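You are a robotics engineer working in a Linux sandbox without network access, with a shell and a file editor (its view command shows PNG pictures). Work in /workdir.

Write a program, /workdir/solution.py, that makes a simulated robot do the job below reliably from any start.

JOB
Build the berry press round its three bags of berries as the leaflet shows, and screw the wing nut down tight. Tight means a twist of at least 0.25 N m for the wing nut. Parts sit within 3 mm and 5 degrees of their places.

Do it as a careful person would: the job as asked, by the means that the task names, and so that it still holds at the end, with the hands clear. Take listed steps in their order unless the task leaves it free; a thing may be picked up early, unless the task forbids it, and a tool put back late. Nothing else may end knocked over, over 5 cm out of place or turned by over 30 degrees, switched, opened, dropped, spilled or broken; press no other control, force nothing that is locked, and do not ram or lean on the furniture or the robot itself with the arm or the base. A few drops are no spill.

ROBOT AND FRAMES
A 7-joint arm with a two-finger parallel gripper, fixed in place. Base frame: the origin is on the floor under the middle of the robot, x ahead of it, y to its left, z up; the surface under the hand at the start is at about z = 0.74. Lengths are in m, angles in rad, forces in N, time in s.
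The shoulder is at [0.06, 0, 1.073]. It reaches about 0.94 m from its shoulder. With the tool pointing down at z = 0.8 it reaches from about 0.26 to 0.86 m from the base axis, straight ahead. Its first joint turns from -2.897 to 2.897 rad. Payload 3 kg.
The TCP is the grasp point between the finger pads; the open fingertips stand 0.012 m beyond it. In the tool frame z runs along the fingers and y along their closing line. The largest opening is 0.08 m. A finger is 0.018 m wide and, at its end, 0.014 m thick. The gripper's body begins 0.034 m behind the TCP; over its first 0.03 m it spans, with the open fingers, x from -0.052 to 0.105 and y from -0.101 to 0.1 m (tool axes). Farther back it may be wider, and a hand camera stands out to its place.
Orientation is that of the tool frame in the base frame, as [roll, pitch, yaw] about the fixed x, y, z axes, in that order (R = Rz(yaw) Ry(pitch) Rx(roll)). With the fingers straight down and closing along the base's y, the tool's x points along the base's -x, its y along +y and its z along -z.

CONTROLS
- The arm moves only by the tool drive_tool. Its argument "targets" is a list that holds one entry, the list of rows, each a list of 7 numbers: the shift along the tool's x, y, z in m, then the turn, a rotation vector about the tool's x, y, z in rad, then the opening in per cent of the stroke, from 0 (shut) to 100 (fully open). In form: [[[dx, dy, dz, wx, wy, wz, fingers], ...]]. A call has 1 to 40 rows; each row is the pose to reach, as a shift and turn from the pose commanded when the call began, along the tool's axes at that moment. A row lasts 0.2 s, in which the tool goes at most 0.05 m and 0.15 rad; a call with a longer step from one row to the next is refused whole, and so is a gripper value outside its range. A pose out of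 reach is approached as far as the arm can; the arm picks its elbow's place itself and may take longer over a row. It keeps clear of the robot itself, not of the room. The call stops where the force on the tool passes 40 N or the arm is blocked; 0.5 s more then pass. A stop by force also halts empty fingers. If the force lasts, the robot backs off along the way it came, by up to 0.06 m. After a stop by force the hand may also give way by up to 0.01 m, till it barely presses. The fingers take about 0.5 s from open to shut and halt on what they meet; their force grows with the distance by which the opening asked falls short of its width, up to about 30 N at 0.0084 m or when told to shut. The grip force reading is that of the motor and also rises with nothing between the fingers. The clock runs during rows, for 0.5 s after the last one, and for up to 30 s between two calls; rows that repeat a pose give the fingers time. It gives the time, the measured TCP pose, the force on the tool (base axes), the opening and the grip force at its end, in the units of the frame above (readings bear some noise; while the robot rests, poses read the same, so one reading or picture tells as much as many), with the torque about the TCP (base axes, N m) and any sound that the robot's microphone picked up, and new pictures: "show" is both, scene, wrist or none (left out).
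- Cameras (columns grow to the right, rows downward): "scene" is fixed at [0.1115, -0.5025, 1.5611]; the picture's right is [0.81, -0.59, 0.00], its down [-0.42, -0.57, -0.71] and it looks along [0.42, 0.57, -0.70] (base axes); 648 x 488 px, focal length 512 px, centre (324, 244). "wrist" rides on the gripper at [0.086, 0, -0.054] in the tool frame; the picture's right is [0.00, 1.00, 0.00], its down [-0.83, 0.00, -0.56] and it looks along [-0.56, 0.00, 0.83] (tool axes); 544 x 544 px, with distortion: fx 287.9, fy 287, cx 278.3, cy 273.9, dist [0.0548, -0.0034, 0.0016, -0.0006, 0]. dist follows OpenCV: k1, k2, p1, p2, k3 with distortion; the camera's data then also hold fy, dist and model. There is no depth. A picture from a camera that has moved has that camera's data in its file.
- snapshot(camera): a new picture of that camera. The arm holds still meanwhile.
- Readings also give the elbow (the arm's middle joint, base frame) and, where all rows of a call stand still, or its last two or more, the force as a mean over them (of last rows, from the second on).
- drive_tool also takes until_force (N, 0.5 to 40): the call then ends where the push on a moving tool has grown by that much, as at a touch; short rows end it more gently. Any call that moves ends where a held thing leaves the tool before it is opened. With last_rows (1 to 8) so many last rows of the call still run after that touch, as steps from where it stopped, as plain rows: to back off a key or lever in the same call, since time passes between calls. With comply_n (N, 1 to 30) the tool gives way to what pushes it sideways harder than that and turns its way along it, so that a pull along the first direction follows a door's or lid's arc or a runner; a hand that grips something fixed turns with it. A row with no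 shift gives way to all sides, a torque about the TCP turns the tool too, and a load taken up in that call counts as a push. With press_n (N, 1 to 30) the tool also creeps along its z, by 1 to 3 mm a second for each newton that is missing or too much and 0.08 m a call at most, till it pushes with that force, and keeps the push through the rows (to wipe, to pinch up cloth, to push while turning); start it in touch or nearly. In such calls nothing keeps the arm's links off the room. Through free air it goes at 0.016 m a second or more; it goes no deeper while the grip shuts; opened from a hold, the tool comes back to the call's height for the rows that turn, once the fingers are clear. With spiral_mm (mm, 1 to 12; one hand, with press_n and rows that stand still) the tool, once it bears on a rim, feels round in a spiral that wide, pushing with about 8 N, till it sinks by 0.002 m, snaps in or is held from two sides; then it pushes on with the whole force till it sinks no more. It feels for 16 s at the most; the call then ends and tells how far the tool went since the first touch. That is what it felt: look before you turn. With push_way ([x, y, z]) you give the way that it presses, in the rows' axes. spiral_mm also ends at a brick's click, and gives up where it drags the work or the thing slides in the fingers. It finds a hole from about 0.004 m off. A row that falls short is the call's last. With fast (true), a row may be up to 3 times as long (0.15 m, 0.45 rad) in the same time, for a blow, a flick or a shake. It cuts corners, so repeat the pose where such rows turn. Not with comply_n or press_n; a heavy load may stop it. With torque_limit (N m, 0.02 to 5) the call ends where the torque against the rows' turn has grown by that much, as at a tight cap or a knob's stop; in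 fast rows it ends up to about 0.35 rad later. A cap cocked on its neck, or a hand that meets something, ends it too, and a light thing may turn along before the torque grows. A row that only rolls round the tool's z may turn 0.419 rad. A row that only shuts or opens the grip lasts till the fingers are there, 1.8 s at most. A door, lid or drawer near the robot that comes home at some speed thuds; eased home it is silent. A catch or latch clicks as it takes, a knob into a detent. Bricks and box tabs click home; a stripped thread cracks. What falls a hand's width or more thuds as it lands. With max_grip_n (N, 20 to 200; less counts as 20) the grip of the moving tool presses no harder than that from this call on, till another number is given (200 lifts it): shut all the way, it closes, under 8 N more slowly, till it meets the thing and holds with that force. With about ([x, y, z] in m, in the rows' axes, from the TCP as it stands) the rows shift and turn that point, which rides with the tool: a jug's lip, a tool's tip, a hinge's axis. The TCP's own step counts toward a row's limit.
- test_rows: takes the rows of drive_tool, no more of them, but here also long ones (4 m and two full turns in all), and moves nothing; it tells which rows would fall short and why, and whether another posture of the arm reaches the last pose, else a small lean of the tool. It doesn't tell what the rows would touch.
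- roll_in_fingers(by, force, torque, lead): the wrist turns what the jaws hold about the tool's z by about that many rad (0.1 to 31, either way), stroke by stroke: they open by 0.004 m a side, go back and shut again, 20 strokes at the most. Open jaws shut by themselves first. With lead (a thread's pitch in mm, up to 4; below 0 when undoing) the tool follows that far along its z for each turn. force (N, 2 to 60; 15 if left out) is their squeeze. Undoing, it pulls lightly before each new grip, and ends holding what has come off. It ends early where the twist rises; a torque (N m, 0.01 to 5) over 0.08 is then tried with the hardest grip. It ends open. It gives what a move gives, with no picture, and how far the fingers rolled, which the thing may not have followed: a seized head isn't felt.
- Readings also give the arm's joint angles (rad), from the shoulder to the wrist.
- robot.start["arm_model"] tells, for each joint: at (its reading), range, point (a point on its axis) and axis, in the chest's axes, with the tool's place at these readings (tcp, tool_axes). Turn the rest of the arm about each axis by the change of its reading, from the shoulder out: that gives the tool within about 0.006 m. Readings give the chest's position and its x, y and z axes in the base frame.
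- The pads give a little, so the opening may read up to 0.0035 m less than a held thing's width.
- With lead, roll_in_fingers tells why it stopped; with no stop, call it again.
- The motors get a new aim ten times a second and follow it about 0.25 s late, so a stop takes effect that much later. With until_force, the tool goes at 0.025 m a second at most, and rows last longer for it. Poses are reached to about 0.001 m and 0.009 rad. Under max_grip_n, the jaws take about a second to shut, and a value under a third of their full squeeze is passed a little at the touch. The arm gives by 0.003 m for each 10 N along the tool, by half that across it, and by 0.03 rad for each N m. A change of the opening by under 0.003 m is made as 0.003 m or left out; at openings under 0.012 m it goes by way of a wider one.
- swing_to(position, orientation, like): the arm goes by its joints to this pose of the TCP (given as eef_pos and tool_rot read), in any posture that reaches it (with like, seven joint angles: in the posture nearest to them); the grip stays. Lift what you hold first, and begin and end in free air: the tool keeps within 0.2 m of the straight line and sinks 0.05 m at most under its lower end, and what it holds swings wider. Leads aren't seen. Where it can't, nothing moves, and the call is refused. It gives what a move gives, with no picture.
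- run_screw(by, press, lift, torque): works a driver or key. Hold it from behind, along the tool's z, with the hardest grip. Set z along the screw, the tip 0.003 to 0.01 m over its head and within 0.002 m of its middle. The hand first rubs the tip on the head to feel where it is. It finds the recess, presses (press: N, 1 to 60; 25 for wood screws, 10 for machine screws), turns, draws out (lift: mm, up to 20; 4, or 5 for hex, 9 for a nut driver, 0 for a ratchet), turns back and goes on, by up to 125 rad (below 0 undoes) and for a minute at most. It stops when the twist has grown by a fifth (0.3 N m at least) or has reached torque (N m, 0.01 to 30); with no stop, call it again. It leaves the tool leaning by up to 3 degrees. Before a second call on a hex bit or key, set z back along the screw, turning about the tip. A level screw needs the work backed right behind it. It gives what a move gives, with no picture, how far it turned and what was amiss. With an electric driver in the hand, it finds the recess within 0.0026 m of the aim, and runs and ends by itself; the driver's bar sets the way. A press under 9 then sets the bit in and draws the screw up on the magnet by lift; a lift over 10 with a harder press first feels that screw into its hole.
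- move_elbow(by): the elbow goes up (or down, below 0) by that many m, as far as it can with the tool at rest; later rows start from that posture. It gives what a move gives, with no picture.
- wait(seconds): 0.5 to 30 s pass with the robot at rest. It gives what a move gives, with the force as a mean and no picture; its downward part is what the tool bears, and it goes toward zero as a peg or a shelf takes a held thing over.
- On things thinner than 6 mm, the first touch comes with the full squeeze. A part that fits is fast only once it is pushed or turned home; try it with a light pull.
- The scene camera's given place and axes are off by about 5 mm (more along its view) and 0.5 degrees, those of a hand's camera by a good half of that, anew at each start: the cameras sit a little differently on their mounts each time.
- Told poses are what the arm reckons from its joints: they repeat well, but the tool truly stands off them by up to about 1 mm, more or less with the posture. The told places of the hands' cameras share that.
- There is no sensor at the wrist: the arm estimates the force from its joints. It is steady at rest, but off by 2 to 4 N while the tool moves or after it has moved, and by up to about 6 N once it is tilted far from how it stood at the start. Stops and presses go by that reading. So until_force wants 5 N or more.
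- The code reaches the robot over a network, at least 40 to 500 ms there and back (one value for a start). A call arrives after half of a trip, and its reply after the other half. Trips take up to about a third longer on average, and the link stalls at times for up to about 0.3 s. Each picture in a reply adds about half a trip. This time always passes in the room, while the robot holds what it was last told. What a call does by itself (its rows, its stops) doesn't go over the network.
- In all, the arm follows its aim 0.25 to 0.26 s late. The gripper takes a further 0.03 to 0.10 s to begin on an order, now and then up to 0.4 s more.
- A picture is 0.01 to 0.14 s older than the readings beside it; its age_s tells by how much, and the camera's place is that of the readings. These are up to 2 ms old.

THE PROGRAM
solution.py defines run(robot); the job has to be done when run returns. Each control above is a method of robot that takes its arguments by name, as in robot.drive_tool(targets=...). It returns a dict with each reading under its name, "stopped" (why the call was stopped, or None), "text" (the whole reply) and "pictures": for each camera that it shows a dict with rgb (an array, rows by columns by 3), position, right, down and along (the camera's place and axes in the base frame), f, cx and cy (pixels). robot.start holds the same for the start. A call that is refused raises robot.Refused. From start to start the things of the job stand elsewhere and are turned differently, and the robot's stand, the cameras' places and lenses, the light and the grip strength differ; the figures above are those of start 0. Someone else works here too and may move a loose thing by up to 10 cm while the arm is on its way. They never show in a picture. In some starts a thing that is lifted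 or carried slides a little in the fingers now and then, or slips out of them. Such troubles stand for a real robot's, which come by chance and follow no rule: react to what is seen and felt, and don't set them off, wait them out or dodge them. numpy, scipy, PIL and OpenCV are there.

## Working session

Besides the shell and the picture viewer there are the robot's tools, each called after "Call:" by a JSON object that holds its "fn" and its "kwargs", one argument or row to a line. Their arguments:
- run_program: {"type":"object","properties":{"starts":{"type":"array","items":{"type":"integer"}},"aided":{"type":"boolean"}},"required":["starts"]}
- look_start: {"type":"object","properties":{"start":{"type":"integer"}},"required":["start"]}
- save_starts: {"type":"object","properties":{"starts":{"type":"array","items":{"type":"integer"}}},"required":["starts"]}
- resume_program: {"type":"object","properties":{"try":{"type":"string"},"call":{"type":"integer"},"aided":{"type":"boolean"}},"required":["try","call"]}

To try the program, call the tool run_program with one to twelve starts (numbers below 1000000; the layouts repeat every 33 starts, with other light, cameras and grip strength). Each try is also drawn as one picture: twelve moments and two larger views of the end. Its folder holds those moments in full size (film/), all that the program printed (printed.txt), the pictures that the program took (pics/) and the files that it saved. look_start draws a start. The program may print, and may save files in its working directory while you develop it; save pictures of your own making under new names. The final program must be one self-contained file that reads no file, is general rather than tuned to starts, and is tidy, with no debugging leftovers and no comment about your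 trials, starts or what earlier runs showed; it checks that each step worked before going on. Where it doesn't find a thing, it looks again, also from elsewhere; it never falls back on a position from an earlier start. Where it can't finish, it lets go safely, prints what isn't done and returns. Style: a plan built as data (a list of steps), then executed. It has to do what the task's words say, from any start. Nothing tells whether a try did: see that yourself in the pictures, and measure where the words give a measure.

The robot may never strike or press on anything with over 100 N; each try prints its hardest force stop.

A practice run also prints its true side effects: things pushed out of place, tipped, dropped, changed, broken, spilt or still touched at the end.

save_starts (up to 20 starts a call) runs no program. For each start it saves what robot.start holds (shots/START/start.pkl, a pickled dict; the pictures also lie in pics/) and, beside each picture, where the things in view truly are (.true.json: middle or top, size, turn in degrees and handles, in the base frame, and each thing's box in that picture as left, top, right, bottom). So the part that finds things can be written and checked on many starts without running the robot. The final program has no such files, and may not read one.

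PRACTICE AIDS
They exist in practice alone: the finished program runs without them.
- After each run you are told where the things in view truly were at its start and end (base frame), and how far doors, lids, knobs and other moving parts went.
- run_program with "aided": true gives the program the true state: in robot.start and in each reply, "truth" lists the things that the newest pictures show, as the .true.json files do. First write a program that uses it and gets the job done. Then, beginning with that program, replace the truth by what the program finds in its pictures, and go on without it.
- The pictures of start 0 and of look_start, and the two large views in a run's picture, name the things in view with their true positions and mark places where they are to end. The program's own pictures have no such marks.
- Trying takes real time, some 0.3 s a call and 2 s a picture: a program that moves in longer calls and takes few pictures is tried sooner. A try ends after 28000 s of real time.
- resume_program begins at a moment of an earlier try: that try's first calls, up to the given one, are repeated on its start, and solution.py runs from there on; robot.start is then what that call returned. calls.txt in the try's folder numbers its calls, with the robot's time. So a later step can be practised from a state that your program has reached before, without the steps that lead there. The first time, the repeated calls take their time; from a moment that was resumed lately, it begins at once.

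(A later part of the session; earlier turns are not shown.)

```bash
cd /workdir && cat dev/p1_geo.py dev/p2_shapes.py
```

```text
"""Builds the berry press round its three bags and screws the wing nut down.

Everything is found with the wrist camera by matching edge models of the parts.
Poses are 4 x 4 matrices in the base frame; a part's origin is the middle of its underside.
"""
import itertools
import math
from dataclasses import dataclass

import cv2
import numpy as np
from scipy.spatial.transform import Rotation

MM = 0.001
DEG = math.pi / 180
UP = np.array([0.0, 0.0, 1.0])
TABLE = 0.74


# ---------------------------------------------------------------- poses

def spin(vector):
    return Rotation.from_rotvec(vector).as_matrix()


def frame(place=(0, 0, 0), axes=np.eye(3)):
    pose = np.eye(4)
    pose[:3, :3], pose[:3, 3] = axes, place
    return pose


def upright(x=0.0, y=0.0, z=0.0, yaw=0.0):
    return frame((x, y, z), spin(UP * yaw))


def step_of(six):
    """Poses for shifts and rotation vectors, one or many."""
    six = np.asarray(six, float)
    pose = np.tile(np.eye(4), six.shape[:-1] + (1, 1))
    pose[..., :3, :3], pose[..., :3, 3] = spin(six[..., 3:]), six[..., :3]
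    return pose


def inverse(pose):
    return frame(-pose[:3, :3].T @ pose[:3, 3], pose[:3, :3].T)


def carry(pose, points):
    return points @ np.swapaxes(pose[..., :3, :3], -1, -2) + (pose[:, None, :3, 3] if pose.ndim == 3 else pose[:3, 3])


def shifted(pose, by):
    return frame(pose[:3, 3] + by, pose[:3, :3])


def at_height(pose, z):
    return shifted(pose, UP * (z - pose[2, 3]))


def yaw_of(pose):
    return math.atan2(pose[1, 0], pose[0, 0])


def heading(angle):
    return np.array([math.cos(angle), math.sin(angle), 0.0])


def wrapped(angle, period=2 * math.pi):
    return (angle + period / 2) % period - period / 2


def apart(one, other):
    return float(np.linalg.norm(one[:2, 3] - other[:2, 3]))


def tilt_of(pose):
    return math.acos(min(1.0, pose[2, 2]))


def turned_like(pose, other, period):
    """The pose, turned about its axis as near to the other as its symmetry allows."""
    turn = yaw_of(inverse(pose) @ other)
    return pose @ upright(yaw=turn - (wrapped(turn, period) if period else 0.0))


def hand_at(place, yaw=0.0, lean=0.0):
    """Fingers down, the camera on the side opposite to yaw, the hand leaning towards yaw."""
    return frame(place, spin(UP * yaw) @ spin([0, lean + math.pi, 0]))


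def grid(*axes):
    return np.stack(np.meshgrid(*axes, indexing="ij"), -1).reshape(-1, len(axes))


def span(half, step):
    return np.arange(-round(half / step), round(half / step) + 1) * step


# ---------------------------------------------------------------- solids and their edges (sizes in mm)

def line(start, end, spacing=2.5):
    """Points along an edge, each with the edge's direction."""
    start, end = np.array(start, float), np.array(end, float)
    length = np.linalg.norm(end - start)
    count = max(2, round(length / spacing))
    points = start + ((np.arange(count) + 1.0) / (count + 1))[:, None] * (end - start)
    return np.hstack([points * MM, np.tile((end - start) / length, (count, 1))])


def circle(radius, z, count=None):
    angle = np.linspace(0, 2 * math.pi, count or max(20, round(2.2 * radius)), endpoint=False)
    cos, sin = np.cos(angle), np.sin(angle)
    return np.column_stack([radius * MM * cos, radius * MM * sin, z * MM + 0 * cos, -sin, cos, 0 * cos])


def outline(corners, z, spacing=2.5):
    return np.vstack([line((*a, z), (*b, z), spacing) for a, b in zip(corners, corners[1:] + corners[:1])])


def placed(pose, edges):
    return np.hstack([carry(pose, edges[:, :3]), edges[:, 3:] @ pose[:3, :3].T])


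def turned(edges, angles):
    return np.vstack([placed(upright(yaw=angle), edges) for angle in angles])


class Box:
    def __init__(self, x, y, z):
        self.sides = np.array([x, y, z], float)
        self.low, self.high = self.sides.T * MM

    def face(self, level=1):
        (x0, x1), (y0, y1), z = self.sides
        return outline([(x0, y0), (x1, y0), (x1, y1), (x0, y1)], z[level])

    def edges(self):
        x, y, z = self.sides
        posts = [line((a, b, z[0]), (a, b, z[1]), 4) for a in x for b in y]
        return np.vstack([self.face(0), self.face(1), *posts])

    def distance(self, points):
        out = np.maximum(self.low - points, points - self.high)
        return np.linalg.norm(np.maximum(out, 0), axis=-1) + np.minimum(out.max(-1), 0)

    def hides(self, eye, points, skin):
        way = points - eye + 1e-12
        a, b = (self.low + skin - eye) / way, (self.high - skin - eye) / way
        return np.maximum(np.minimum(a, b).max(1), 0) < np.minimum(np.maximum(a, b).min(1), 1)


class Tube:
    def __init__(self, inner, outer, z):
        self.inner, self.outer, self.low, self.high = inner * MM, outer * MM, z[0] * MM, z[1] * MM

    def edges(self):
        return np.vstack([circle(self.outer / MM, z / MM) for z in (self.low, self.high)])

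    def distance(self, points):
        radius = np.hypot(points[..., 0], points[..., 1])
        out = np.stack([np.maximum(radius - self.outer, self.inner - radius if self.inner else -1),
                        np.maximum(self.low - points[..., 2], points[..., 2] - self.high)], -1)
        return np.linalg.norm(np.maximum(out, 0), axis=-1) + np.minimum(out.max(-1), 0)

    def hides(self, eye, points, skin):
        way = points - eye + 1e-12
        a, b = (self.low + skin - eye[2]) / way[:, 2], (self.high - skin - eye[2]) / way[:, 2]
        first, last = np.maximum(np.minimum(a, b), 0), np.minimum(np.maximum(a, b), 1)
        nearest = np.clip(-(way[:, :2] @ eye[:2]) / (way[:, :2] ** 2).sum(1), first, last)
        radii = [np.linalg.norm(eye[:2] + t[:, None] * way[:, :2], axis=1) for t in (first, last, nearest)]
        return (first < last) & (radii[2] < self.outer - skin) & (np.maximum(*radii[:2]) > self.inner + skin)

    def flanks(self, eye):
        """The two straight edges of the outline as seen from the eye."""
        reach = math.hypot(*eye[:2])
        if reach < 1.05 * self.outer:
            return np.zeros((0, 6))
        side = math.acos(self.outer / reach)
        post = line((self.outer / MM, 0, self.low / MM), (self.outer / MM, 0, self.high / MM))
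        return turned(post, math.atan2(eye[1], eye[0]) + np.array([side, -side]))


class Slanted:
    """A solid in another pose."""

    def __init__(self, solid, pose):
        self.solid, self.pose, self.back = solid, pose, inverse(pose)

    def edges(self):
        return placed(self.pose, self.solid.edges())

    def distance(self, points):
        return self.solid.distance(carry(self.back, points))

    def hides(self, eye, points, skin):
        return self.solid.hides(carry(self.back, eye), carry(self.back, points), skin)

    def flanks(self, eye):
        return placed(self.pose, self.solid.flanks(carry(self.back, eye)))


class Shape:
    """A part: its solids, the level outline by which it is searched, its other edges and its paint.

    period is the turn about its axis after which it looks the same, 0 for a round part.
    """

    def __init__(self, name, solids, top, more=(), period=0.0, barrel=None, paint=None, spots=None):
        self.name, self.solids, self.period, self.barrel, self.paint = name, solids, period, barrel, paint
        self.top = np.vstack(top)
        self.angular = bool(np.abs(np.sum(self.top[:, :2] * self.top[:, 3:5], axis=1)).max() > MM)
        self.edges = np.vstack([self.top, *more])
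        self.hull = np.vstack([solid.edges()[:, :3] for solid in solids])
        self.spots = None if spots is None else spots[:, :3]

    def edges_from(self, eye):
        return self.edges if self.barrel is None else np.vstack([self.edges, self.barrel.flanks(eye)])


def clearance(points, things):
    near = [(shape, pose) for shape, pose in things if np.linalg.norm(points[0, :2] - pose[:2, 3]) < 0.36]
    return min([solid.distance(carry(inverse(pose), points)).min() for shape, pose in near for solid in shape.solids], default=1.0)


def overlap(one, other, depth=MM):
    return min(clearance(carry(a[1], a[0].hull), [b]) for a, b in ((one, other), (other, one))) < -depth


SOCKETS = np.arange(10) * 36 * DEG
RIBS = np.arange(3) * 120 * DEG
SOCKET_EDGES = np.vstack([line((r, -w, 51), (r, w, 51), 5) for r, w in ((60.45, 11.5), (64.15, 11.5), (75.2, 15), (79.55, 15))]
                         + [line((65, w, 51), (75, w, 51)) for w in (-17.45, 17.45)])
PAN_MARKS = np.vstack([turned(line((12, w, 44.5), (58, w, 44.5)), RIBS) for w in (-1.5, 1.5)]
                      + [line((106, w, 36), (125, w, 35), 1) for w in (-6.1, 6.1)])
PAN = Shape("pan", [Tube(99.6, 103.75, (36, 56)), Tube(0, 103.75, (28, 36)), Tube(0, 6, (36, 191))],
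            [circle(103.75, 56), circle(99.6, 56, 110)], [circle(4.2, 194), turned(SOCKET_EDGES, SOCKETS), PAN_MARKS[::2]],
            period=36 * DEG, paint="red", spots=np.vstack([circle(101.7, 56, 30), circle(89, 36, 60)]))

TRAY_RIM = [Box((-169, 169), sorted((s * 138, s * 142.5)), (0, 13.4)) for s in (-1, 1)]
TRAY_RIM += [Box(sorted((s * 164.5, s * 169)), (-142.5, 142.5), (0, 13.4)) for s in (-1, 1)]
TRAY = Shape("tray", TRAY_RIM,
             [line((s * 169.2, -125, 13.4), (s * 169.2, 125, 13.4), 4) for s in (-1, 1)]
             + [line((-150, s * 142.5, 13.4), (150, s * 142.5, 13.4), 4) for s in (-1, 1)],
             period=180 * DEG, paint="slate", spots=outline([(-158, -132), (158, -132), (158, 132), (-158, 132)], 4, 20))

BAG = Shape("bag", [Tube(0, 20, (0, 76)), Tube(0, 22, (7.5, 60))], [circle(5.55, 78.4, 28), circle(2.5, 78.4, 16)],
            [circle(20, 76, 30), circle(22, 7.5, 40)], barrel=Tube(0, 23, (12, 66)),
            paint="purple", spots=np.vstack([circle(10, 77, 12), circle(15, 76.5, 20)]))

LYING_BAG = Shape("lying bag", [Box((-38, 38), (-22, 22), (0, 22)), Box((-33, 33), (-14, 14), (0, 44))],
                  [outline([(39, -15), (39, 15), (31, 23), (-31, 23), (-39, 15), (-39, -15), (-31, -23), (31, -23)], 23)],
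                  period=180 * DEG, paint="purple", spots=grid(span(25, 5), (-8, 0, 8), [44]) * MM)

POSTS = [(x, y) for x in (-17, 17) for y in (-5, 5)]
STAVE = Shape("stave", [Box((-17, 17), (-5, 5), (0, 113.5)), Box((-15.5, 15.5), (-3.5, 3.5), (0, 115))],
              [outline([(-17, -5), (17, -5), (17, 5), (-17, 5)], 113.5, 2)],
              [outline([(-15.5, -3.5), (15.5, -3.5), (15.5, 3.5), (-15.5, 3.5)], 115, 3), *(line((*at, 20), (*at, 113), 4) for at in POSTS)],
              period=180 * DEG, paint="wood",
              spots=np.vstack([line((-15, 0, 115), (15, 0, 115))]
                              + [line((x, y, 25), (x, y, 110), 10) for x, y in ((17, 0), (-17, 0), (0, 5), (0, -5))]))

FOOTED_STAVE = Shape("stave", STAVE.solids, [STAVE.edges], [line((x, -4, 2.5), (x, 4, 2.5), 0.5) for x in (-17, 17)])


def fallen_stave(half, height):
    """The ends are sampled densely, since they alone fix the stave along its length."""
    top, bottom = ([line((-57, y, z), (57, y, z), 3) for y in (-half, half)]
                   + [line((x, -0.8 * half, z), (x, 0.8 * half, z), half / count) for x in (-57, 57)] for z, count in ((height, 9), (0, 4)))
    return Shape("fallen stave", [Box((-57, 57), (-half, half), (0, height))], top, bottom, period=180 * DEG, paint="wood",
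                 spots=grid(span(50, 10), (-0.6 * half, 0, 0.6 * half), [height]) * MM)


FLAT_STAVE, EDGE_STAVE = fallen_stave(17, 10), fallen_stave(5, 34)

SLOT_PLACES = grid((-73.5, 11.5), span(100, 50), [4]) * MM     # on the tray that holds the staves
SLOT_WALLS = [Box((-17, 17), y, (0, 21)) for y in ((-10.7, -6.3), (6.3, 10.7))]
SLOT = Shape("slot", SLOT_WALLS, [wall.face() for wall in SLOT_WALLS])

HOOP = Shape("hoop", [Tube(66.7, 81.1, (17.5, 21)), Tube(78, 81.1, (0, 21))], [circle(66.7, 21), circle(81.1, 21)],
             [circle(83, 0, 60)])

BATTENS = [Box((-40, 40), y, (14, 27)) for y in ((-23, -11), (11, 23))]
BOARD = Shape("board", [Tube(6.6, 61.5, (0, 14)), *BATTENS], [circle(61.5, 14), circle(6.6, 14)],
              [circle(61.5, 0, 50), *(batten.face() for batten in BATTENS)],
              period=180 * DEG, paint="wood", spots=circle(53, 14, 40))

BLOCK = Shape("block", [Tube(6.6, 26, (0, 30))], [circle(26, 30), circle(7.7, 30)], [circle(26, 0, 40)],
              barrel=Tube(0, 26, (0, 30)), paint="wood", spots=circle(17, 30))

WASHER = Shape("washer", [Tube(6.6, 20, (0, 6))], [circle(20, 6), circle(7.2, 6)], [circle(20, 0, 30)],
               paint="brass", spots=circle(14, 6))

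PEDESTAL = Shape("pedestal", [Tube(0, 12, (-8, 0))], [circle(12, 0)])      # under the washer on its tray

WING_EDGES = np.vstack([line((18, y, 26.5), (36, y, 32.5), 1.5) for y in (-3.7, 3.7)] + [line((41, -3.7, 31), (41, 3.7, 31))])
NUT = Shape("nut", [Tube(6, 16, (0, 26)), Box((16, 41), (-3.7, 3.7), (12, 26)), Box((-41, -16), (-3.7, 3.7), (12, 26))],
            [circle(16, 26), circle(6.6, 26)], [circle(16, 0, 30), turned(WING_EDGES, (0, math.pi))],
            period=180 * DEG, barrel=Tube(0, 16, (0, 26)), paint="iron",
            spots=np.vstack([circle(12, 26), turned(line((20, 0, 27), (36, 0, 32.5)), (0, math.pi))]))
WING_FACE = [(16, 5), (36.5, 11.5), (38.5, 14), (41, 27), (39.5, 30.5), (36, 32), (16, 26)]
WING_FACES = np.vstack([line((side * x0, 3.7, z0), (side * x1, 3.7, z1), 1.5)
                        for side in (1, -1) for (x0, z0), (x1, z1) in zip(WING_FACE, WING_FACE[1:])])


def tumbled(shape, pitch, roll=0, more=()):
    """The shape resting on its barrel, tipped back by pitch so that its underside faces x; in degrees."""
    radius, height = shape.barrel.outer / MM, shape.barrel.high / MM
    pose = frame(axes=spin([0, -pitch * DEG, 0])) @ upright(z=-shape.barrel.high / 2, yaw=(roll - 90) * DEG)
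    pose = shifted(pose, -carry(pose, shape.barrel.edges()[:, :3])[:, 2].min() * UP)
    edges = np.vstack([*(circle(r, z) for r in (radius, 6.6) for z in (0, height)), *more])
    lying = Shape("lying " + shape.name, [Slanted(solid, pose) for solid in shape.solids], [placed(pose, edges)], period=360 * DEG,
                  barrel=Slanted(shape.barrel, pose), paint=shape.paint, spots=placed(pose, circle(radius, height / 2)))
    edges = lying.edges_from(UP)
    lying.top = edges[~np.any([solid.hides(UP, edges[:, :3], 0.3 * MM) for solid in lying.solids], 0)]
    return lying


LYING_BLOCK = tumbled(BLOCK, 90)
LYING_NUTS = [tumbled(NUT, 90, roll, [WING_FACES]) for roll in (0, -12, 12)]
UPSET_NUT = tumbled(NUT, 154, 0, [WING_FACES])
```

```bash
cd /workdir && cat dev/p3_view.py dev/p4_find.py dev/p5_arm.py
```

```text
# ---------------------------------------------------------------- pictures

PAINTS = {  # by the logarithms of red over green and blue over green
    "red": lambda r, b: (r + b > 0.15) & (b < 0.08),
    "purple": lambda r, b: (r > 0.15) & (b > -0.1),
    "wood": lambda r, b: (r - b > 0.17) & (b < -0.03) & (b > -0.85),
    "brass": lambda r, b: (r < 0.5) & (b < -0.06),
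    "iron": lambda r, b: (abs(r) < 0.25) & (abs(b) < 0.2),
    "slate": lambda r, b: r - b < 0.1,
}


def sample(image, uv):
    uv = np.clip(uv, -9, 9999).astype(np.float32)
    flat = uv.reshape(-1, 2)
    flat = np.vstack([flat, np.zeros((512 - len(flat) % 512, 2), np.float32)]).reshape(-1, 512, 2)
    out = cv2.remap(image, flat, None, cv2.INTER_LINEAR).reshape(flat.shape[0] * 512, -1)[:uv.size // 2]
    return out.reshape(uv.shape[:-1] + image.shape[2:])


def edge_field(tone, blur):
    """Per pixel, the doubled angle of the colour gradient, scaled to at most 1 by its strength."""
    tone = cv2.GaussianBlur(tone, (0, 0), blur)
    gx, gy = (cv2.Sobel(tone, cv2.CV_32F, *order, scale=blur / 8) for order in ((1, 0), (0, 1)))
    xx, yy, xy = (gx * gx).sum(2), (gy * gy).sum(2), (gx * gy).sum(2)
    return np.dstack([xx - yy, 2 * xy]) / (xx + yy + 0.035 ** 2)[..., None]


def doubled(way):
    """What edge_field shows across an edge that runs this way."""
    x, y = way[..., 0], way[..., 1]
    return np.stack([y * y - x * x, -2 * x * y], -1) / (x * x + y * y + 1e-18)[..., None]


class View:
    """One wrist picture, with the pose of the hand that took it."""

    def __init__(self, picture, hand, mount, gap):
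        self.rgb, self.hand, self.mount = picture["rgb"], hand, mount
        self.focal = np.array([picture["f"], picture.get("fy", picture["f"])], float)
        self.centre = np.array([picture["cx"], picture["cy"]], float)
        self.dist = picture.get("dist", [0.0] * 5)
        self.tone = np.log(self.rgb.astype(np.float32) + 20)
        self.free = np.zeros(self.rgb.shape[:2], np.float32)
        self.free[4:-4, 4:-4] = 1
        half = gap / 2 / MM
        pad = grid((-9.5, 9.5), (half, half + 14.5), (-6, 12.5))
        link = np.vstack([grid((-10, 10), (half + 1, half + 15), (-3,)), grid((-11, 11), (half + 7, half + 29), (-28, -38))])
        body = grid((-10, 19), (-90, 0, 90), (-34, -45))
        for part, side in itertools.product((pad, link, body), (1, -1)):
            corners = self.project(carry(hand, part * [MM, side * MM, MM]))
            cv2.fillConvexPoly(self.free, cv2.convexHull(np.clip(corners, -2000, 2000).astype(np.int32)), 0)
        self.sharp, self.soft = (edge_field(self.tone, blur) * self.free[..., None] for blur in (0.9, 2.2))

    @property
    def eye(self):
        return (self.hand @ self.mount)[:3, 3]

    def project(self, points, mount=None):
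        camera = self.hand @ (self.mount if mount is None else mount)
        local = (points - camera[:3, 3]) @ camera[:3, :3]
        depth = np.maximum(local[..., 2], 1e-3)
        x, y = np.clip(local[..., 0] / depth, -2, 2), np.clip(local[..., 1] / depth, -2, 2)
        k1, k2, p1, p2, k3 = self.dist
        r = x * x + y * y
        gain = 1 + r * (k1 + r * (k2 + r * k3))
        return np.stack([x * gain + 2 * p1 * x * y + p2 * (r + 2 * x * x),
                         y * gain + 2 * p2 * x * y + p1 * (r + 2 * y * y)], -1) * self.focal + self.centre

    def shows(self, points, things):
        """Which points are in the picture and not behind the hand or one of the things."""
        seen = sample(self.free, self.project(points)) > 0.9
        for shape, pose in things:
            back = inverse(pose)
            eye, local = carry(back, self.eye), carry(back, points)
            for solid in shape.solids:
                seen &= ~solid.hides(eye, local, 0.3 * MM)
        return seen

    def edges(self, shape, pose, others):
        edges = shape.edges_from(carry(inverse(pose), self.eye))
        return edges[self.shows(carry(pose, edges[:, :3]), [(shape, pose), *others])]

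    def painted(self, shape, pose, others):
        """Whether the picture has the shape's colour where the shape would be."""
        if shape.paint is None:
            return True
        spots = carry(pose, shape.spots + 0.2 * MM * UP)
        spots = spots[self.shows(spots, [(shape, pose), *others])]
        if not len(spots):
            return False
        red, green, blue = sample(self.tone, self.project(spots)).T
        glare = np.minimum(red, blue) > math.log(245)
        return np.mean(PAINTS[shape.paint](red - green, blue - green) | glare) >= 0.4

    def trace(self, edges, poses):
        uv = self.project(carry(poses, edges[:, :3]))
        return uv, self.project(carry(poses, edges[:, :3] + 1e-4 * edges[:, 3:])) - uv

    def scores(self, edges, poses, field):
        uv, way = self.trace(edges, poses)
        return (sample(field, uv) * doubled(way)).sum(-1).sum(-1) / max(len(edges), 1)

    def snap(self, edges, pose, reach):
        """Moves each edge point across its edge to the nearest strong step in colour."""
        uv, way = self.trace(edges, pose)
        way /= np.linalg.norm(way, axis=1)[:, None] + 1e-12
        normal = way[:, ::-1] * [1, -1]
        offsets = span(reach + 1.5, 0.5)
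        across = uv[:, None] + offsets[None, :, None] * normal[:, None]
        profile = sum(sample(self.tone, across + k * way[:, None]) for k in (-1.2, 0, 1.2)) / 3
        slope = np.linalg.norm(profile[:, 4:] + profile[:, 3:-1] - profile[:, 1:-3] - profile[:, :-4], axis=2) / 3
        offsets = offsets[3:-3]
        before, here, after = slope[:, :-2], slope[:, 1:-1], slope[:, 2:]
        merit = np.where((here > before) & (here >= after), np.sqrt(here) * np.exp(-0.5 * (offsets / reach) ** 2), 0)
        pick = np.arange(len(uv)), merit.argmax(1)
        bend = np.minimum(before[pick] - 2 * here[pick] + after[pick], -1e-9)
        offset = offsets[pick[1]] + 0.25 * np.clip((before[pick] - after[pick]) / bend, -2, 2)
        weight = np.clip((here[pick] - 0.02) / 0.06, 0, 1) * (merit[pick] > 0)
        return uv + offset[:, None] * normal, normal, weight


def descend(misfit, weight, start, sigma, slack):
    """Robust least squares with a prior: the parameters are near 0, by sigma."""
    values = start.copy()
    for _ in range(3):
        error = misfit(values)
        slopes = np.column_stack([(misfit(values + 1e-5 * unit) - error) / 1e-5 for unit in np.eye(len(values))])
        for _ in range(4):
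            trust = weight / (1 + (error / slack) ** 2)
            change = -np.linalg.solve(slopes.T @ (slopes * trust[:, None]) + np.diag(sigma ** -2.0),
                                      slopes.T @ (error * trust) + values * sigma ** -2.0)
            values, error = values + change, error + slopes @ change
        if np.abs(change).max() < 1e-3:
            break
    return values


def refine(views, shape, pose, others, sigma, pivot=None, start=None, reaches=(3.0, 2.0, 1.5)):
    """Fits the shape to the pictures; it may move by about sigma along and round the pivot's axes."""
    pivot = frame(pose[:3, 3]) if pivot is None else pivot
    local = inverse(pivot) @ pose
    values = np.zeros(6) if start is None else start
    for reach in reaches:
        now = pivot @ step_of(values) @ local
        seen = [(view, view.edges(shape, now, others)) for view in views]
        if min(len(edges) for _, edges in seen) < 12:
            return pose, 0.0
        found, normal, weight = map(np.concatenate, zip(*(view.snap(edges, now, reach) for view, edges in seen)))

        def misfit(six):
            moved = pivot @ step_of(six) @ local
            return ((np.vstack([view.project(carry(moved, edges[:, :3])) for view, edges in seen]) - found) * normal).sum(1)

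        values = descend(misfit, weight, values, np.array(sigma), reach / 3)
    pose = pivot @ step_of(values) @ local
    return pose, float(np.mean([view.scores(edges, pose, view.sharp) for view, edges in seen]))


# ---------------------------------------------------------------- finding parts

RESTING = (0.01, 0.01, 1e-5, 1e-5, 1e-5, 0.1)
ROUGHLY_RESTING = (0.01, 0.01, 0.004, 0.004, 0.004, 0.1)
ANYHOW = (0.01, 0.01, 0.01, 0.1, 0.1, 0.1)
UNROLLED = (0.01, 0.01, 0.01, 1e-5, 0.1, 0.1)
SHIFTS = grid(span(7 * MM, MM), span(7 * MM, MM), span(8 * MM, 2 * MM), [0], [0], span(1.5 * DEG, 1.5 * DEG))


def sweep(view, shape, z, around, half, count):
    """The likeliest poses of the shape standing at height z, from its top outline alone."""
    level = z + shape.top[:, 2].mean()
    size = float(np.abs(shape.top[:, :2]).max()) * 1.1
    pitch = max(0.7 * MM, (view.eye[2] - level) / view.focal[0], (half + size) / 260, size / 60)
    axis = span(half + size, pitch)
    places = np.dstack([*np.meshgrid(axis + around[0], axis + around[1]), np.full((len(axis), len(axis)), level)])
    uv = view.project(places)
    field = edge_field(sample(view.tone, uv), 1.0) * (sample(view.free, uv) > 0.99)[..., None]
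    yaws = np.arange(0, shape.period, min(1.8 * pitch / size, 7.5 * DEG)) if shape.angular else [0.0]
    reach = round(1.45 * size / pitch)
    maps = []
    for yaw in yaws:
        top = turned(shape.top, [yaw])
        kernel = np.zeros((2 * reach + 1, 2 * reach + 1, 2), np.float32)
        cells = np.round(top[:, :2] / pitch).astype(int) + reach
        np.add.at(kernel, (cells[:, 1], cells[:, 0]), doubled(top[:, 3:5]) / len(top))
        maps.append(sum(cv2.filter2D(field[..., k], -1, kernel[..., k], borderType=cv2.BORDER_CONSTANT) for k in (0, 1)))
    best, which = np.max(maps, 0), np.argmax(maps, 0)
    peaks = (best == cv2.dilate(best, np.ones((7, 7)))) & (best > 0.12) & (np.abs(places[..., :2] - around[:2]).max(-1) < half)
    cells = np.argwhere(peaks)[np.argsort(-best[peaks])][:count]
    return [upright(*places[i, j, :2], z, yaws[which[i, j]]) for i, j in cells]


def spout_scores(view, pan, others):
    """How well the ribs and the spout fit for each of the turns that leave the sockets alike."""
    poses = [pan @ upright(yaw=angle) for angle in SOCKETS]
    return np.array([view.scores(PAN_MARKS[view.shows(carry(pose, PAN_MARKS[:, :3]), [(PAN, pose), *others])], pose, view.sharp)
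                     for pose in poses])


def sightings(view, shape, z, around, half, others, count=6, sigma=RESTING):
    """Scores and poses of what looks like the shape standing at height z, the best first."""
    likely = [pose for pose in sweep(view, shape, z, around, half, 12 * count)
              if clearance(carry(pose, shape.hull[::4]), others) > -6 * MM and view.painted(shape, pose, others)]
    if shape.angular:
        likely.sort(key=lambda pose: -view.scores(view.edges(shape, pose, []), pose, view.soft + view.sharp))
    found = []
    for pose in likely[:count]:
        if shape.period and not shape.angular:
            poses = pose @ step_of(np.outer(np.arange(0, shape.period, 1.5 * DEG), [0, 0, 0, 0, 0, 1]))
            pose = poses[np.argmax(view.scores(shape.edges, poses, view.sharp + view.soft))]
        pose, score = refine([view], shape, pose, others, sigma)
        if shape is PAN:
            pose, score = track(view, shape, pose, others, SHIFTS, sigma)
            pose, score = refine([view], shape, pose @ upright(yaw=SOCKETS[np.argmax(spout_scores(view, pose, others))]), others, sigma)
        if view.painted(shape, pose, others):
            in_sight = view.shows(carry(pose, shape.top[:, :3]), others).mean()
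            found.append((score * min(1.0, in_sight / 0.6), pose))
    return sorted(found, key=lambda sighting: -sighting[0])


def track(view, shape, pose, others, offsets, sigma, pivot=None):
    """Fits a shape that is near the given pose, beginning from the best of a set of offsets."""
    pivot = frame(pose[:3, 3]) if pivot is None else pivot
    edges = view.edges(shape, pose, others)
    if len(edges) < 12:
        return pose, 0.0
    edges = edges[::max(1, len(edges) // 110)]
    scores = view.scores(edges, pivot @ step_of(offsets) @ inverse(pivot) @ pose, view.soft + view.sharp)
    cost = 0.02 * np.linalg.norm(offsets / np.array(sigma), axis=1)
    fits = [refine([view], shape, pose, others, sigma, pivot, start) for start in (np.zeros(6), offsets[np.argmax(scores - cost)])]
    return fits[1] if fits[1][1] > fits[0][1] + 0.03 else fits[0]


def calibrate(views, poses, mount):
    """The camera's true seat on the hand and the pan's pose, from views of the pan with a fit each."""
    guess = at_height(upright(*np.mean([pose[:3, 3] for pose in poses], 0), yaw_of(poses[-1])), TABLE)
    sigma = np.array([2 * MM] * 3 + [0.003] * 3 + [0.02, 0.02, 1e-6, 0.1])
    values = np.zeros(10)
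    for reach in (2.0, 2.0, 1.5, 1.5):
        edges = [view.edges(PAN, pose, []) for view, pose in zip(views, poses)]
        snapped = [view.snap(seen, pose, reach) for view, seen, pose in zip(views, edges, poses)]

        def misfit(x):
            seat, pan = mount @ step_of(x[:6]), guess @ upright(*x[6:])
            return np.concatenate([((view.project(carry(pan, seen[:, :3]), seat) - found) * normal).sum(1)
                                   for view, seen, (found, normal, _) in zip(views, edges, snapped)])

        for slack in (4.0, reach / 3):
            values = descend(misfit, np.concatenate([weight for *_, weight in snapped]) / 4, values, sigma, slack)
        poses = [guess @ upright(*values[6:])] * len(views)
        for view in views:
            view.mount = mount @ step_of(values[:6])
    return views[0].mount, poses[0]


def triangulate(views, shape, pose, others):
    """Fits a shape, as sighted in the last view, to all views: at any height and a little tilted."""
    middle = carry(pose, shape.top[:, :3].mean(0))
    ray = (views[-1].eye - middle) / np.linalg.norm(views[-1].eye - middle)
    poses = np.array([shifted(pose, ray * nearer) for nearer in span(24 * MM, MM)])
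    scores = sum(view.scores(view.edges(shape, pose, others), poses, view.soft + view.sharp) for view in views)
    pose = poses[np.argmax(scores)]
    pivot = frame(carry(pose, shape.top[:, :3].mean(0)))
    return refine(views, shape, pose, others, ANYHOW, pivot, reaches=(4.0, 3.0, 2.0, 1.5))[::-1]


def anneal(views, shape, pose, others):
    """Fits a stave that may lie at any slant, by drawing poses ever closer to the best ones so far; it seldom lies rolled."""
    draw, spread = np.random.default_rng(0), np.array([10 * MM, 8 * MM, 12 * MM, 0.25, 0.25, 0.08])
    local = frame(-shape.top[:, :3].mean(0))
    pivot, best = pose @ inverse(local), np.zeros((1, 6))
    fields = [edge_field(view.tone, 5.0) * view.free[..., None] + view.soft for view in views]
    for share in (1.0, 0.6, 0.4, 0.3, 0.2, 0.14, 0.1, 0.06, 0.04):
        offsets = best[draw.integers(len(best), size=2000)] + share * spread * draw.normal(size=(2000, 6))
        edges = [view.edges(shape, pivot @ step_of(best[0]) @ local, others)[::2] for view in views]
        scores = sum(view.scores(seen, pivot @ step_of(offsets) @ local, field if share > 0.15 else view.soft)
                     for view, seen, field in zip(views, edges, fields) if len(seen))
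        best = offsets[np.argsort(-scores)[:40]]
    fits = []
    for start in (pivot, pivot @ step_of(best[0])):
        level = start @ step_of([0, 0, 0, -math.atan2(start[2, 1], start[2, 2]), 0, 0])
        fits += [refine(views, shape, at @ local, others, sigma, at)[::-1] for at, sigma in ((start, ANYHOW), (level, UNROLLED))]
    return max(fits, key=lambda fit: fit[0] - 0.2 * abs(fit[1][2, 1]) + 0.1 * lies_there(views, shape, fit[1], others))


def lies_there(views, shape, pose, others):
    """Whether a stave can lie in this pose, and has its colour and both its ends in the pictures."""
    if tilt_of(pose) > 50 * DEG or carry(pose, shape.hull)[:, 2].min() < TABLE - 3 * MM:
        return False
    ends = [shape.top[shape.top[:, 0] * side > 56 * MM] for side in (1, -1)]
    return (not any(overlap((shape, pose), other, 3 * MM) for other in others)
            and sum(view.painted(shape, pose, others) for view in views) >= 2
            and all(max(view.scores(end, pose, view.sharp + view.soft) for view in views) > 0.3 for end in ends))


def swung_to_foot(view, pose):
    """Swings a held stave about the pads until its near face ends at the first step in colour down that face."""
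    side = math.copysign(17 * MM, carry(inverse(pose), view.eye)[0])
    swings = span(4 * DEG, 0.1 * DEG)
    poses = view.hand @ step_of(np.outer(swings, [0, 0, 0, 0, 1, 0])) @ inverse(view.hand) @ pose
    uv = view.project(carry(poses, grid([side], span(3 * MM, MM), [2.5 * MM])))
    if uv[0, 0, 1] < uv[-1, 0, 1]:
        poses, uv = poses[::-1], uv[::-1]
    steps = np.linalg.norm(sample(view.tone, uv + [0, 1.5]) - sample(view.tone, uv - [0, 1.5]), axis=2).mean(1)
    first = np.argmax(steps > 0.12)
    return poses[first + np.argmax(steps[first:first + 12])] if first else pose


# ---------------------------------------------------------------- the arm

FULLY_OPEN = 0.08
SHOULDER = np.array([0.06, 0.0, 1.073])
SHORTEST_STRETCH, LONGEST_STRETCH = 0.26, 0.708
EASY_STRETCH = 0.69
TWIST_RANGE = (-104 * DEG, 186 * DEG)
HAND_BODY = np.vstack([grid(span(18, 9), span(100, 6.25), (-34,)), grid((-18, 18), span(100, 10), (-45, -57, -70)),
                       grid((-52, -40, -28), (-16, -8, 0, 8, 16), (-45, -63, -82)), grid((75, 90, 105), (-13, 0, 13), (-52,)),
                       *(grid((x,), (-8, 0, 8), (z,)) for x, z in ((30, -86), (40, -83), (50, -79), (60, -75), (70, -71)))]) * MM
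WRIST = np.vstack([circle(58, -z, 32)[:, :3] for z in (100, 112, *range(125, 301, 25))])


class Trouble(Exception):
    """Something did not go as planned; the step may be tried again."""


def hand_points(opening):
    half = opening / 2 / MM
    finger = np.vstack([grid((-9, 0, 9), (half, half + 7, half + 14), (12, 3, -6)),
                        grid((-10, 0, 10), (half + 6, half + 13, half + 20), (-18,)), grid((-11, 11), (half + 26,), (-28,))])
    return np.vstack([finger * MM, finger * [MM, -MM, MM], HAND_BODY])


WHOLE_HAND = np.vstack([WRIST, hand_points(FULLY_OPEN)])


def bearing(hand):
    return math.atan2(hand[1, 3] - SHOULDER[1], hand[0, 3] - SHOULDER[0])


def tilt_and_yaw(hand):
    """Splits the hand's orientation; the yaw is unwrapped into the range of the last joint."""
    back = -hand[:3, 2]
    axis = np.cross(UP, back)
    tilt = axis / (np.linalg.norm(axis) + 1e-12) * math.atan2(np.linalg.norm(axis), back[2])
    yaw = yaw_of(spin(-tilt) @ hand[:3, :3] @ spin([0, math.pi, 0]))
    middle = bearing(hand) + sum(TWIST_RANGE) / 2
    return tilt, middle + wrapped(yaw - middle)


def twist(hand):
    """The turn of the hand against its bearing from the shoulder."""
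    return tilt_and_yaw(hand)[1] - bearing(hand)


def stretch(hand):
    """How far the wrist's centre is from the shoulder."""
    along = hand[:3, 2]
    way = SHOULDER - (hand[:3, 3] - 0.207 * along)
    return math.hypot(np.linalg.norm(way - (way @ along) * along) - 0.088, way @ along)


def reachable(hand):
    return SHORTEST_STRETCH < stretch(hand) < LONGEST_STRETCH and TWIST_RANGE[0] < twist(hand) < TWIST_RANGE[1]


def between(start, end, share):
    (tilt0, yaw0), (tilt1, yaw1) = tilt_and_yaw(start), tilt_and_yaw(end)
    level = hand_at(start[:3, 3] + share * (end[:3, 3] - start[:3, 3]), yaw0 + share * (yaw1 - yaw0))
    return frame(level[:3, 3], spin(tilt0 + share * (tilt1 - tilt0)) @ level[:3, :3])


def angle_between(one, other):
    return float(Rotation.from_matrix(one[:3, :3].T @ other[:3, :3]).magnitude())


class Arm:
    def __init__(self, robot):
        self.robot, self.reading = robot, robot.start
        self.aim = self.pose
        self.opening = FULLY_OPEN
        picture = robot.start["pictures"]["wrist"]
        axes = Rotation.from_matrix(np.column_stack([picture[key] for key in ("right", "down", "along")])).as_matrix()
        self.mount = inverse(self.pose) @ frame(picture["position"], axes)

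    @property
    def pose(self):
        return frame(self.reading["eef_pos"], Rotation.from_euler("xyz", self.reading["tool_rot"]).as_matrix())

    @property
    def gap(self):
        return self.reading["finger_gap"]

    def drive(self, poses, **options):
        """Sends poses as rows; tells why the arm stopped short, or None."""
        for first in range(0, len(poses), 40):
            batch = poses[first:first + 40]
            steps = [inverse(self.aim) @ pose for pose in batch]
            rows = [[*map(float, step[:3, 3]), *map(float, Rotation.from_matrix(step[:3, :3]).as_rotvec()),
                     100 * self.opening / FULLY_OPEN] for step in steps]
            try:
                self.reading = self.robot.drive_tool(targets=[rows], **options)
            except self.robot.Refused as refusal:
                raise Trouble(f"a move was refused: {refusal}") from None
            if self.reading["stopped"]:
                self.aim = self.pose
                return self.reading["stopped"]
            self.aim = at_height(batch[-1], self.pose[2, 3]) if "press_n" in options else batch[-1]
        return None

    def settle(self):
        """In free air the hand is where it was told to be: corrects the reckoning of that aim."""
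        strayed = np.linalg.norm(self.pose[:3, 3] - self.aim[:3, 3]) > 2 * MM or angle_between(self.pose, self.aim) > 0.025
        self.aim = between(self.aim, self.pose, 1.0 if strayed else 0.25)

    def move(self, *targets, step=0.045, rest=1, **options):
        """Goes along straight lines through the targets."""
        poses, start = [], self.aim
        for target in targets:
            (tilt0, yaw0), (tilt1, yaw1) = tilt_and_yaw(start), tilt_and_yaw(target)
            count = math.ceil(max(np.linalg.norm(target[:3, 3] - start[:3, 3]) / step,
                                  (np.linalg.norm(tilt1 - tilt0) + abs(yaw1 - yaw0)) / 0.14, 1))
            poses += [between(start, target, (k + 1) / count) for k in range(count)] + [target] * rest
            start = target
        return self.drive(poses, **options)

    def shift(self, by, **options):
        return self.move(shifted(self.aim, by), **options)

    def feel(self, by, force=9.0):
        """Shifts slowly and stops at a touch."""
        start = self.aim
        if self.shift(by, step=2.5 * MM, rest=0, until_force=force):
            self.aim = shifted(start, by * ((self.pose[:3, 3] - start[:3, 3]) @ by) / (by @ by))

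    def roll(self, angle, step=0.3, **options):
        count = max(1, math.ceil(abs(angle) / step))
        return self.drive([self.aim @ upright(yaw=angle * (k + 1) / count) for k in range(count)], **options)

    def jaws(self, opening):
        self.opening = min(opening, FULLY_OPEN)
        self.drive([self.aim] * 2)

    def centre(self, point, target):
        """Brings a point that rides with the hand over the target; a small hop frees the joints from sticking."""
        for _ in range(3):
            error = (target - carry(self.pose, point)) * [1, 1, 0]
            if np.linalg.norm(error) < 0.5 * MM:
                return
            self.move(shifted(self.aim, error + 4 * MM * UP), shifted(self.aim, error), rest=1)

    def contorted(self):
        """Whether the upper arm has rolled so far that the elbow would swing out sideways."""
        return abs(self.reading["joint angles"][2]) > 0.9

    def unwind(self, hand):
        """Swings to the pose with the elbow up."""
        try:
            self.reading = self.robot.swing_to(position=hand[:3, 3].tolist(),
                                               orientation=Rotation.from_matrix(hand[:3, :3]).as_euler("xyz").tolist(),
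                                               like=[bearing(hand), 0.2, 0.0, 1.8, 0.0, 1.1, -twist(hand)])
        except self.robot.Refused:
            return
        self.aim = self.pose

    def look(self):
        return View(self.robot.snapshot(camera="wrist")["pictures"]["wrist"], self.pose, self.mount, self.gap)
```

```bash
cd /workdir && cat tmp/exp_lib.py && tail -60 runs/048_start127/solution.py && cat tmp/base.py && cat dev/dbg.py && cat dev/res.py && cat dev/mk.sh
```

```text
def _find(job,place,parts=None):
    v=job.look_from(job.viewpoint(place,0.22,90*DEG,0.0))
    g=job.ground(frame(place))
    f=[(s,Thing(p,q)) for p in (parts or (NUTS,*ON_SIDE[:3],ON_WINGS)) for s,q in sightings(v,p.shape,g,place,0.07,[],3)]
    s,t=max(f,key=lambda a:a[0]); job.loose=[t]
    ok=job.close_look(t,hand_at(t.pose[:3,3]+0.03*UP,bearing(t.pose)+90*DEG))
    print('found',_nm(t.part),'%.2f'%s,ok,_xy(t.pose))
    return t
def _level(t): return upright(*t.pose[:2,3],_JOB[0].ground(t.pose),yaw_of(t.pose))
def _pick(job,hands): return max(hands,key=lambda h:reachable(h)-0.01*abs(twist(h)-0.7))
def _arc(job,P,grip,lever,opening,gap=5*MM,top=57,step=2*MM):
    job.arm.opening=opening
    job.travel(shifted(P@grip,0.03*UP)); job.arm.centre(np.zeros(3),(P@grip)[:3,3]); job.go(P@grip,step=0.01)
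    arc=[spin([0,a,0])@lever-lever+(gap,0,0) for a in np.arange(0,top,8)*DEG]
    job.go(*(P@shifted(grip,by) for by in arc),step=step,rest=0)
    job.go(shifted(job.arm.aim,0.05*UP),step=0.02)
def _knock(job,t):
    # upright nut -> on its side
    P=_level(t)@upright(yaw=math.pi/2)
    if P[0,0]<0: P=P@upright(yaw=math.pi)
    g=inverse(P)@_pick(job,[P@hand_at((-0.016-0.009-0.004,0,0.022+0.012),y) for y in BOTH_WAYS])
    _arc(job,P,g,np.array([-0.032,0,0.022]),0.0,4*MM,top=66)
            while not PLAN[0][0].startswith(step): PLAN.pop(0)
            init=Job.__init__
            def init2(j,r):
                init(j,r); P={_nm(p):p for p in PARTS+_X}; T=lambda L:[Thing(P[n],p) for n,p in L]
                j.arm.mount,j.pan,_,j.trays,j.loose,j.built=st['mount'],st['pan'],st['table'],st['trays'],T(st['loose']),T(st['built'])
                j.held=(T(st['held'])+[None])[0]; j.arm.opening=0.0 if j.held else j.arm.gap
                m=st.get('more',{}); j.dropped_at=m.get('dropped_at'); j.holders=[(SLOT,p) for p in m.get('slots',[])]+[({'slot':SLOT,'pedestal':PEDESTAL}[n],p) for n,p in m.get('holders',[])]
            Job.__init__=init2
        while _STOP and any(p[0].startswith(_STOP) for p in PLAN): PLAN.pop()
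        _run(rob)
    except Exception: _EV.append(_tb.format_exc()[-700:]); _log(_tb.format_exc())
    open('all.txt','w').write('\n'.join(_ALL)+'\n'); open('log.txt','w').write('\n'.join(_LOG)+'\n'); _pk.dump(_V,open('views.pkl','wb'))
    _print('\n'.join(_EV[-16:])); _print('cpu %.0f'%(_tm.process_time()-t))

def _find(job,place,parts=None):
    v=job.look_from(job.viewpoint(place,0.22,90*DEG,0.0))
    g=job.ground(frame(place))
    f=[(s,Thing(p,q)) for p in (parts or (NUTS,*ON_SIDE[:3],ON_WINGS)) for s,q in sightings(v,p.shape,g,place,0.07,[],3)]
    s,t=max(f,key=lambda a:a[0]); job.loose=[t]
    ok=job.close_look(t,hand_at(t.pose[:3,3]+0.03*UP,bearing(t.pose)+90*DEG))
    print('found',_nm(t.part),'%.2f'%s,ok,_xy(t.pose))
    return t
def _level(t): return upright(*t.pose[:2,3],_JOB[0].ground(t.pose),yaw_of(t.pose))
def _pick(job,hands): return max(hands,key=lambda h:reachable(h)-0.01*abs(twist(h)-0.7))
def _arc(job,P,grip,lever,opening,gap=5*MM,top=57,step=2*MM):
    job.arm.opening=opening
    job.travel(shifted(P@grip,0.03*UP)); job.arm.centre(np.zeros(3),(P@grip)[:3,3]); job.go(P@grip,step=0.01)
    arc=[spin([0,a,0])@lever-lever+(gap,0,0) for a in np.arange(0,top,8)*DEG]
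    job.go(*(P@shifted(grip,by) for by in arc),step=step,rest=0)
    job.go(shifted(job.arm.aim,0.05*UP),step=0.02)
def _knock(job,t):
    # upright nut -> on its side
    P=_level(t)@upright(yaw=math.pi/2)
    if P[0,0]<0: P=P@upright(yaw=math.pi)
    g=inverse(P)@_pick(job,[P@hand_at((-0.016-0.009-0.004,0,0.022+0.012),y) for y in BOTH_WAYS])
    _arc(job,P,g,np.array([-0.032,0,0.022]),0.0,4*MM,top=66)
def _tray(job,t): return job.tray_under(t.pose)
def _side_block(job):
    t=job.next_loose(BLOCKS); job.home_in(t); home=t.pose; tray=_tray(job,t)
    yaw=bearing(home)-80*DEG
    job.grasp(t,inverse(t.pose)@hand_at(t.pose[:3,3]+0.022*UP,yaw,-15*DEG))
    at=carry(tray,np.array([0.0,0.0,0.004+0.034]))
    job.travel(hand_at(at+0.12*UP,yaw,0)); job.go(hand_at(at+0.06*UP,yaw,60*DEG)); job.go(hand_at(at+0.008*UP,yaw,60*DEG),step=0.02)
    job.arm.feel(-0.02*UP,7); job.release(); job.go(hand_at(at+0.15*UP,yaw,0))
    job.loose.append(Thing(BLOCKS,home))
def _flat_washer(job):
    job.fetch(WASHERS); home=job.taken_from; tray=job.tray_under(home)
    job.go(shifted(job.arm.aim,0.034*tray[:3,0])); job.go(shifted(job.arm.aim,-0.028*UP),step=0.01); job.release()
    job.loose.append(Thing(WASHERS,home))
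def _upset(job):
    t=job.next_loose(NUTS); job.home_in(t); home=t.pose
    _knock(job,t); t=_find(job,t.pose[:3,3])
    P=_level(t)@upright(yaw=math.pi)
    g=inverse(P)@_pick(job,[P@hand_at((-0.013-0.009-0.005,0,0.026+0.012),y) for y in BOTH_WAYS])
    _arc(job,P,g,np.array([-0.026,0,0.026]),0.0,top=65)
    job.loose=[Thing(NUTS,home)]
i=[p[0] for p in PLAN].index("put the block on the board")
PLAN[i:i+3]=[("put the block x",_side_block,()),PLAN[i],("x washer",_flat_washer,()),PLAN[i+1],("x nut",_upset,()),PLAN[i+2]]
ATTEMPTS=5
_STOP="screw the"
exec(open('/workdir/tmp/ov.py').read().split("if __name__")[0])
def xy(p): return '(%.1f %.1f %.1f y%.1f t%.1f)'%(*(p[:3,3]*1000),yaw_of(p)/DEG,math.acos(min(1,abs(p[2,2])))/DEG)
def states(run): return pickle.load(open(glob.glob('/workdir/runs/%s*'%run)[0]+'/views.pkl','rb'))


# ======== development only
import pickle as _pk, traceback as _tb, time as _tm
_RESUME=None
_STOP=None
_ALL=[]; _LOG=[]; _N=[0]; _JOB=[None]
def _xy(p): return '(%.1f %.1f %.1f y%.1f t%.1f)'%(*(p[:3,3]*1000),yaw_of(p)/DEG,math.acos(min(1,abs(p[2,2])))/DEG)
def _log(*a):
    j=_JOB[0]; _LOG.append('[%d %.0fs] '%(_N[0],j.arm.reading['clock'] if j else 0)+' '.join(str(x) for x in a))
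class _Rob:
    def __init__(s,r): s.r=r; s.start=r.start; s.Refused=r.Refused
    def __getattr__(s,k):
        f=getattr(s.r,k)
        def g(**kw):
            o=f(**kw); _N[0]+=1
            snd=[l for l in o['text'].split('\n') if 'sound' in l or 'hear' in l]
            if o['stopped'] or snd or k not in('drive_tool','snapshot'): _log('  stop',{a:b for a,b in kw.items() if a!='targets'},o.get('eef_pos'),'F',o.get('wrist_force'),'T',o.get('wrist_torque'),'gap',o.get('finger_gap'),(o['stopped'] or '')[:220].replace('the force on the tool changed by as much as was asked','touch'),snd or '')
            s.truth=o.get('truth')
            if k!='snapshot':
                a=_JOB[0].arm.aim if _JOB[0] else None; r=kw.get('targets',[[[0]*7]])[0]
                _ALL.append('%d %.1f %s n%d last%s %s -> %s rpy%s F%s T%s gap %.4f J%s %s'%(_N[0],o['clock'],k,len(r),np.round(np.array(r[-1])*[1000,1000,1000,1/DEG,1/DEG,1/DEG,1],1).tolist(),{a:b for a,b in kw.items() if a!='targets'},np.round(np.array(o['eef_pos'])*1000,1).tolist(),np.round([wrapped(o['tool_rot'][0]-math.pi)/DEG,o['tool_rot'][1]/DEG,wrapped(o['tool_rot'][2]-math.pi)/DEG],1).tolist(),o['wrist_force'],o['wrist_torque'],o['finger_gap'],np.round(o['joint angles'],2).tolist(),(o['stopped'] or '')[:60]+(' SHORT' if 'out of reach' in o['text'] else '')))
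            return o
        return g
_V=[]
_X=FALLEN+(LAID_OUT,TOPPLED,LAID_BLOCK,LAID_NUT,*ON_SIDE,ON_WINGS)
def _nm(p): return p.shape.name+(str(_X.index(p)) if p in _X else '')
_look=Arm.look
def _look2(s):
    v=_look(s); j=_JOB[0]; v.n=_N[0]
    T=lambda L:[(_nm(t.part),t.pose.copy()) for t in L]
    _V.append(dict(n=_N[0],hand=v.hand,mount=v.mount,gap=s.gap,pan=j.pan,table=TABLE,trays=list(j.trays),more=dict(holders=[(s.name,p) for s,p in j.holders],dropped_at=j.dropped_at),loose=T(j.loose),built=T(j.built),held=T([j.held] if j.held else []),truth=s.robot.truth))
    return v
Arm.look=_look2
_track=track
def track(view,shape,pose,others,offsets,sigma,pivot=None):
    p,s=_track(view,shape,pose,others,offsets,sigma,pivot)
    pv=frame(pose[:3,3]) if pivot is None else pivot; d=inverse(pv)@p@inverse(pose)@pv
    _log('  track',shape.name,'held' if pivot is not None else '','%.2f'%s,'n',len(view.edges(shape,p,others)),np.round(d[:3,3]*1000,1),np.round(Rotation.from_matrix(d[:3,:3]).as_rotvec()/DEG,1))
    return p,s
def _wrap(name,after):
    f=getattr(Job,name)
    def g(s,*a,**k):
        r=f(s,*a,**k); after(s,r,*a); return r
    setattr(Job,name,g)
_wrap('take_stock',lambda s,r,*a:_log('stock',r,'pan',_xy(s.pan),'trays',[_xy(t) for t in s.trays],[_nm(t.part)+'(%.0f %.0f %.0f)'%tuple(t.pose[:3,3]*1000) for t in s.loose]))
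_tri=triangulate
def triangulate(views,shape,pose,others):
    s,p=_tri(views,shape,pose,others); _log('  tri',shape.name,'%.2f'%s,_xy(p)); return s,p
_wrap('close_look',lambda s,r,t,h:_log('  close',r,t.part.shape.name,_xy(t.pose),'hand',_xy(s.arm.pose)))
_ann=anneal
def anneal(views,shape,pose,others):
    s,p=_ann(views,shape,pose,others); _log('  anneal','%.2f'%s,_xy(pose),'->',_xy(p)); return s,p
_wrap('ring_score',lambda s,r,b:_log('  ring %.2f'%r,_xy(b)))
_wrap('look_down_on',lambda s,r,t:_log('  down',r,_nm(t.part),_xy(t.pose)))
_wrap('set_down',lambda s,r:_log('stood',_xy(s.loose[-1].pose)))
_wrap('tip_over',lambda s,r,t,g:_log('tipped',_nm(t.part),_xy(t.pose)))
_wrap('slide_tray',lambda s,r,t,d:_log('slide',_xy(t),d))
_wrap('find_tray',lambda s,r,t:_log('tray',_xy(r)))
_wrap('find_pan',lambda s,r:_log('!find_pan',_xy(s.pan)))
_wrap('tap_home',lambda s,r,t:_log('tap',r,_xy(t)))
_wrap('holds_twist',lambda s,r:_log('twist',r,s.arm.reading['wrist_torque']))
_wrap('insert',lambda s,r,*a:_log('  in',_xy(inverse(s.pan@r)@s.arm.pose@s.held.pose),'F',s.arm.reading['wrist_force']))
_wrap('watch_held',lambda s,r,v:_log('  held',_xy(s.held.pose)))
_co=carry_out
_print=print
_EV=[]
def print(*a): _log('!!',*a); _EV.append(_LOG[-1][:170])
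def carry_out(job,name,action,args):
    _JOB[0]=job; _log('STEP',name); r=_co(job,name,action,args)
    if action is Job.calibrate: _log('mount',np.round(job.arm.mount[:3,3]*1000,1),'pan',_xy(job.pan))
    return r
_run=run
def run(robot):
    t=_tm.process_time()
    try:
        rob=_Rob(robot)
        if _RESUME:
            st,step,call=_pk.loads(_RESUME); _N[0]=call
            rob.start={**rob.wait(seconds=0.5),'pictures':rob.snapshot(camera='wrist')['pictures']}
            while not PLAN[0][0].startswith(step): PLAN.pop(0)
            init=Job.__init__
            def init2(j,r):
                init(j,r); P={_nm(p):p for p in PARTS+_X}; T=lambda L:[Thing(P[n],p) for n,p in L]
                j.arm.mount,j.pan,_,j.trays,j.loose,j.built=st['mount'],st['pan'],st['table'],st['trays'],T(st['loose']),T(st['built'])
                j.held=(T(st['held'])+[None])[0]; j.arm.opening=0.0 if j.held else j.arm.gap
                m=st.get('more',{}); j.dropped_at=m.get('dropped_at'); j.holders=[(SLOT,p) for p in m.get('slots',[])]+[({'slot':SLOT,'pedestal':PEDESTAL}[n],p) for n,p in m.get('holders',[])]
            Job.__init__=init2
        while _STOP and any(p[0].startswith(_STOP) for p in PLAN): PLAN.pop()
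        _run(rob)
    except Exception: _EV.append(_tb.format_exc()[-700:]); _log(_tb.format_exc())
    open('all.txt','w').write('\n'.join(_ALL)+'\n'); open('log.txt','w').write('\n'.join(_LOG)+'\n'); _pk.dump(_V,open('views.pkl','wb'))
    _print('\n'.join(_EV[-6:])); _print('cpu %.0f'%(_tm.process_time()-t))
# usage: res.py run view_n step_prefix  -> solution.py resumes with the state saved at that view
import sys,pickle,glob,subprocess
subprocess.run(['/workdir/dev/mk.sh'])
d=glob.glob('/workdir/runs/%s*'%sys.argv[1])[0]; n=int(sys.argv[2])
V=pickle.load(open(d+'/views.pkl','rb')); st=[v for v in V if v['n']<=n][-1]; st.pop('truth',None)
s=open('/workdir/solution.py').read().replace('_RESUME=None','_RESUME=%r'%pickle.dumps((st,sys.argv[3],n)))
open('/workdir/solution.py','w').write(s); print(d,'state of view',st['n'],'held',[h[0] for h in st['held']],'built',len(st['built']),'loose',len(st['loose']))
#!/bin/sh
cd /workdir; cat dev/p[1-9]_*.py > final.py
if [ "$1" = final ]; then cp final.py solution.py; else cat final.py dev/dbg.py > solution.py; fi
python -c "import solution" && python -m pyflakes final.py 2>/dev/null; rm -rf __pycache__
```

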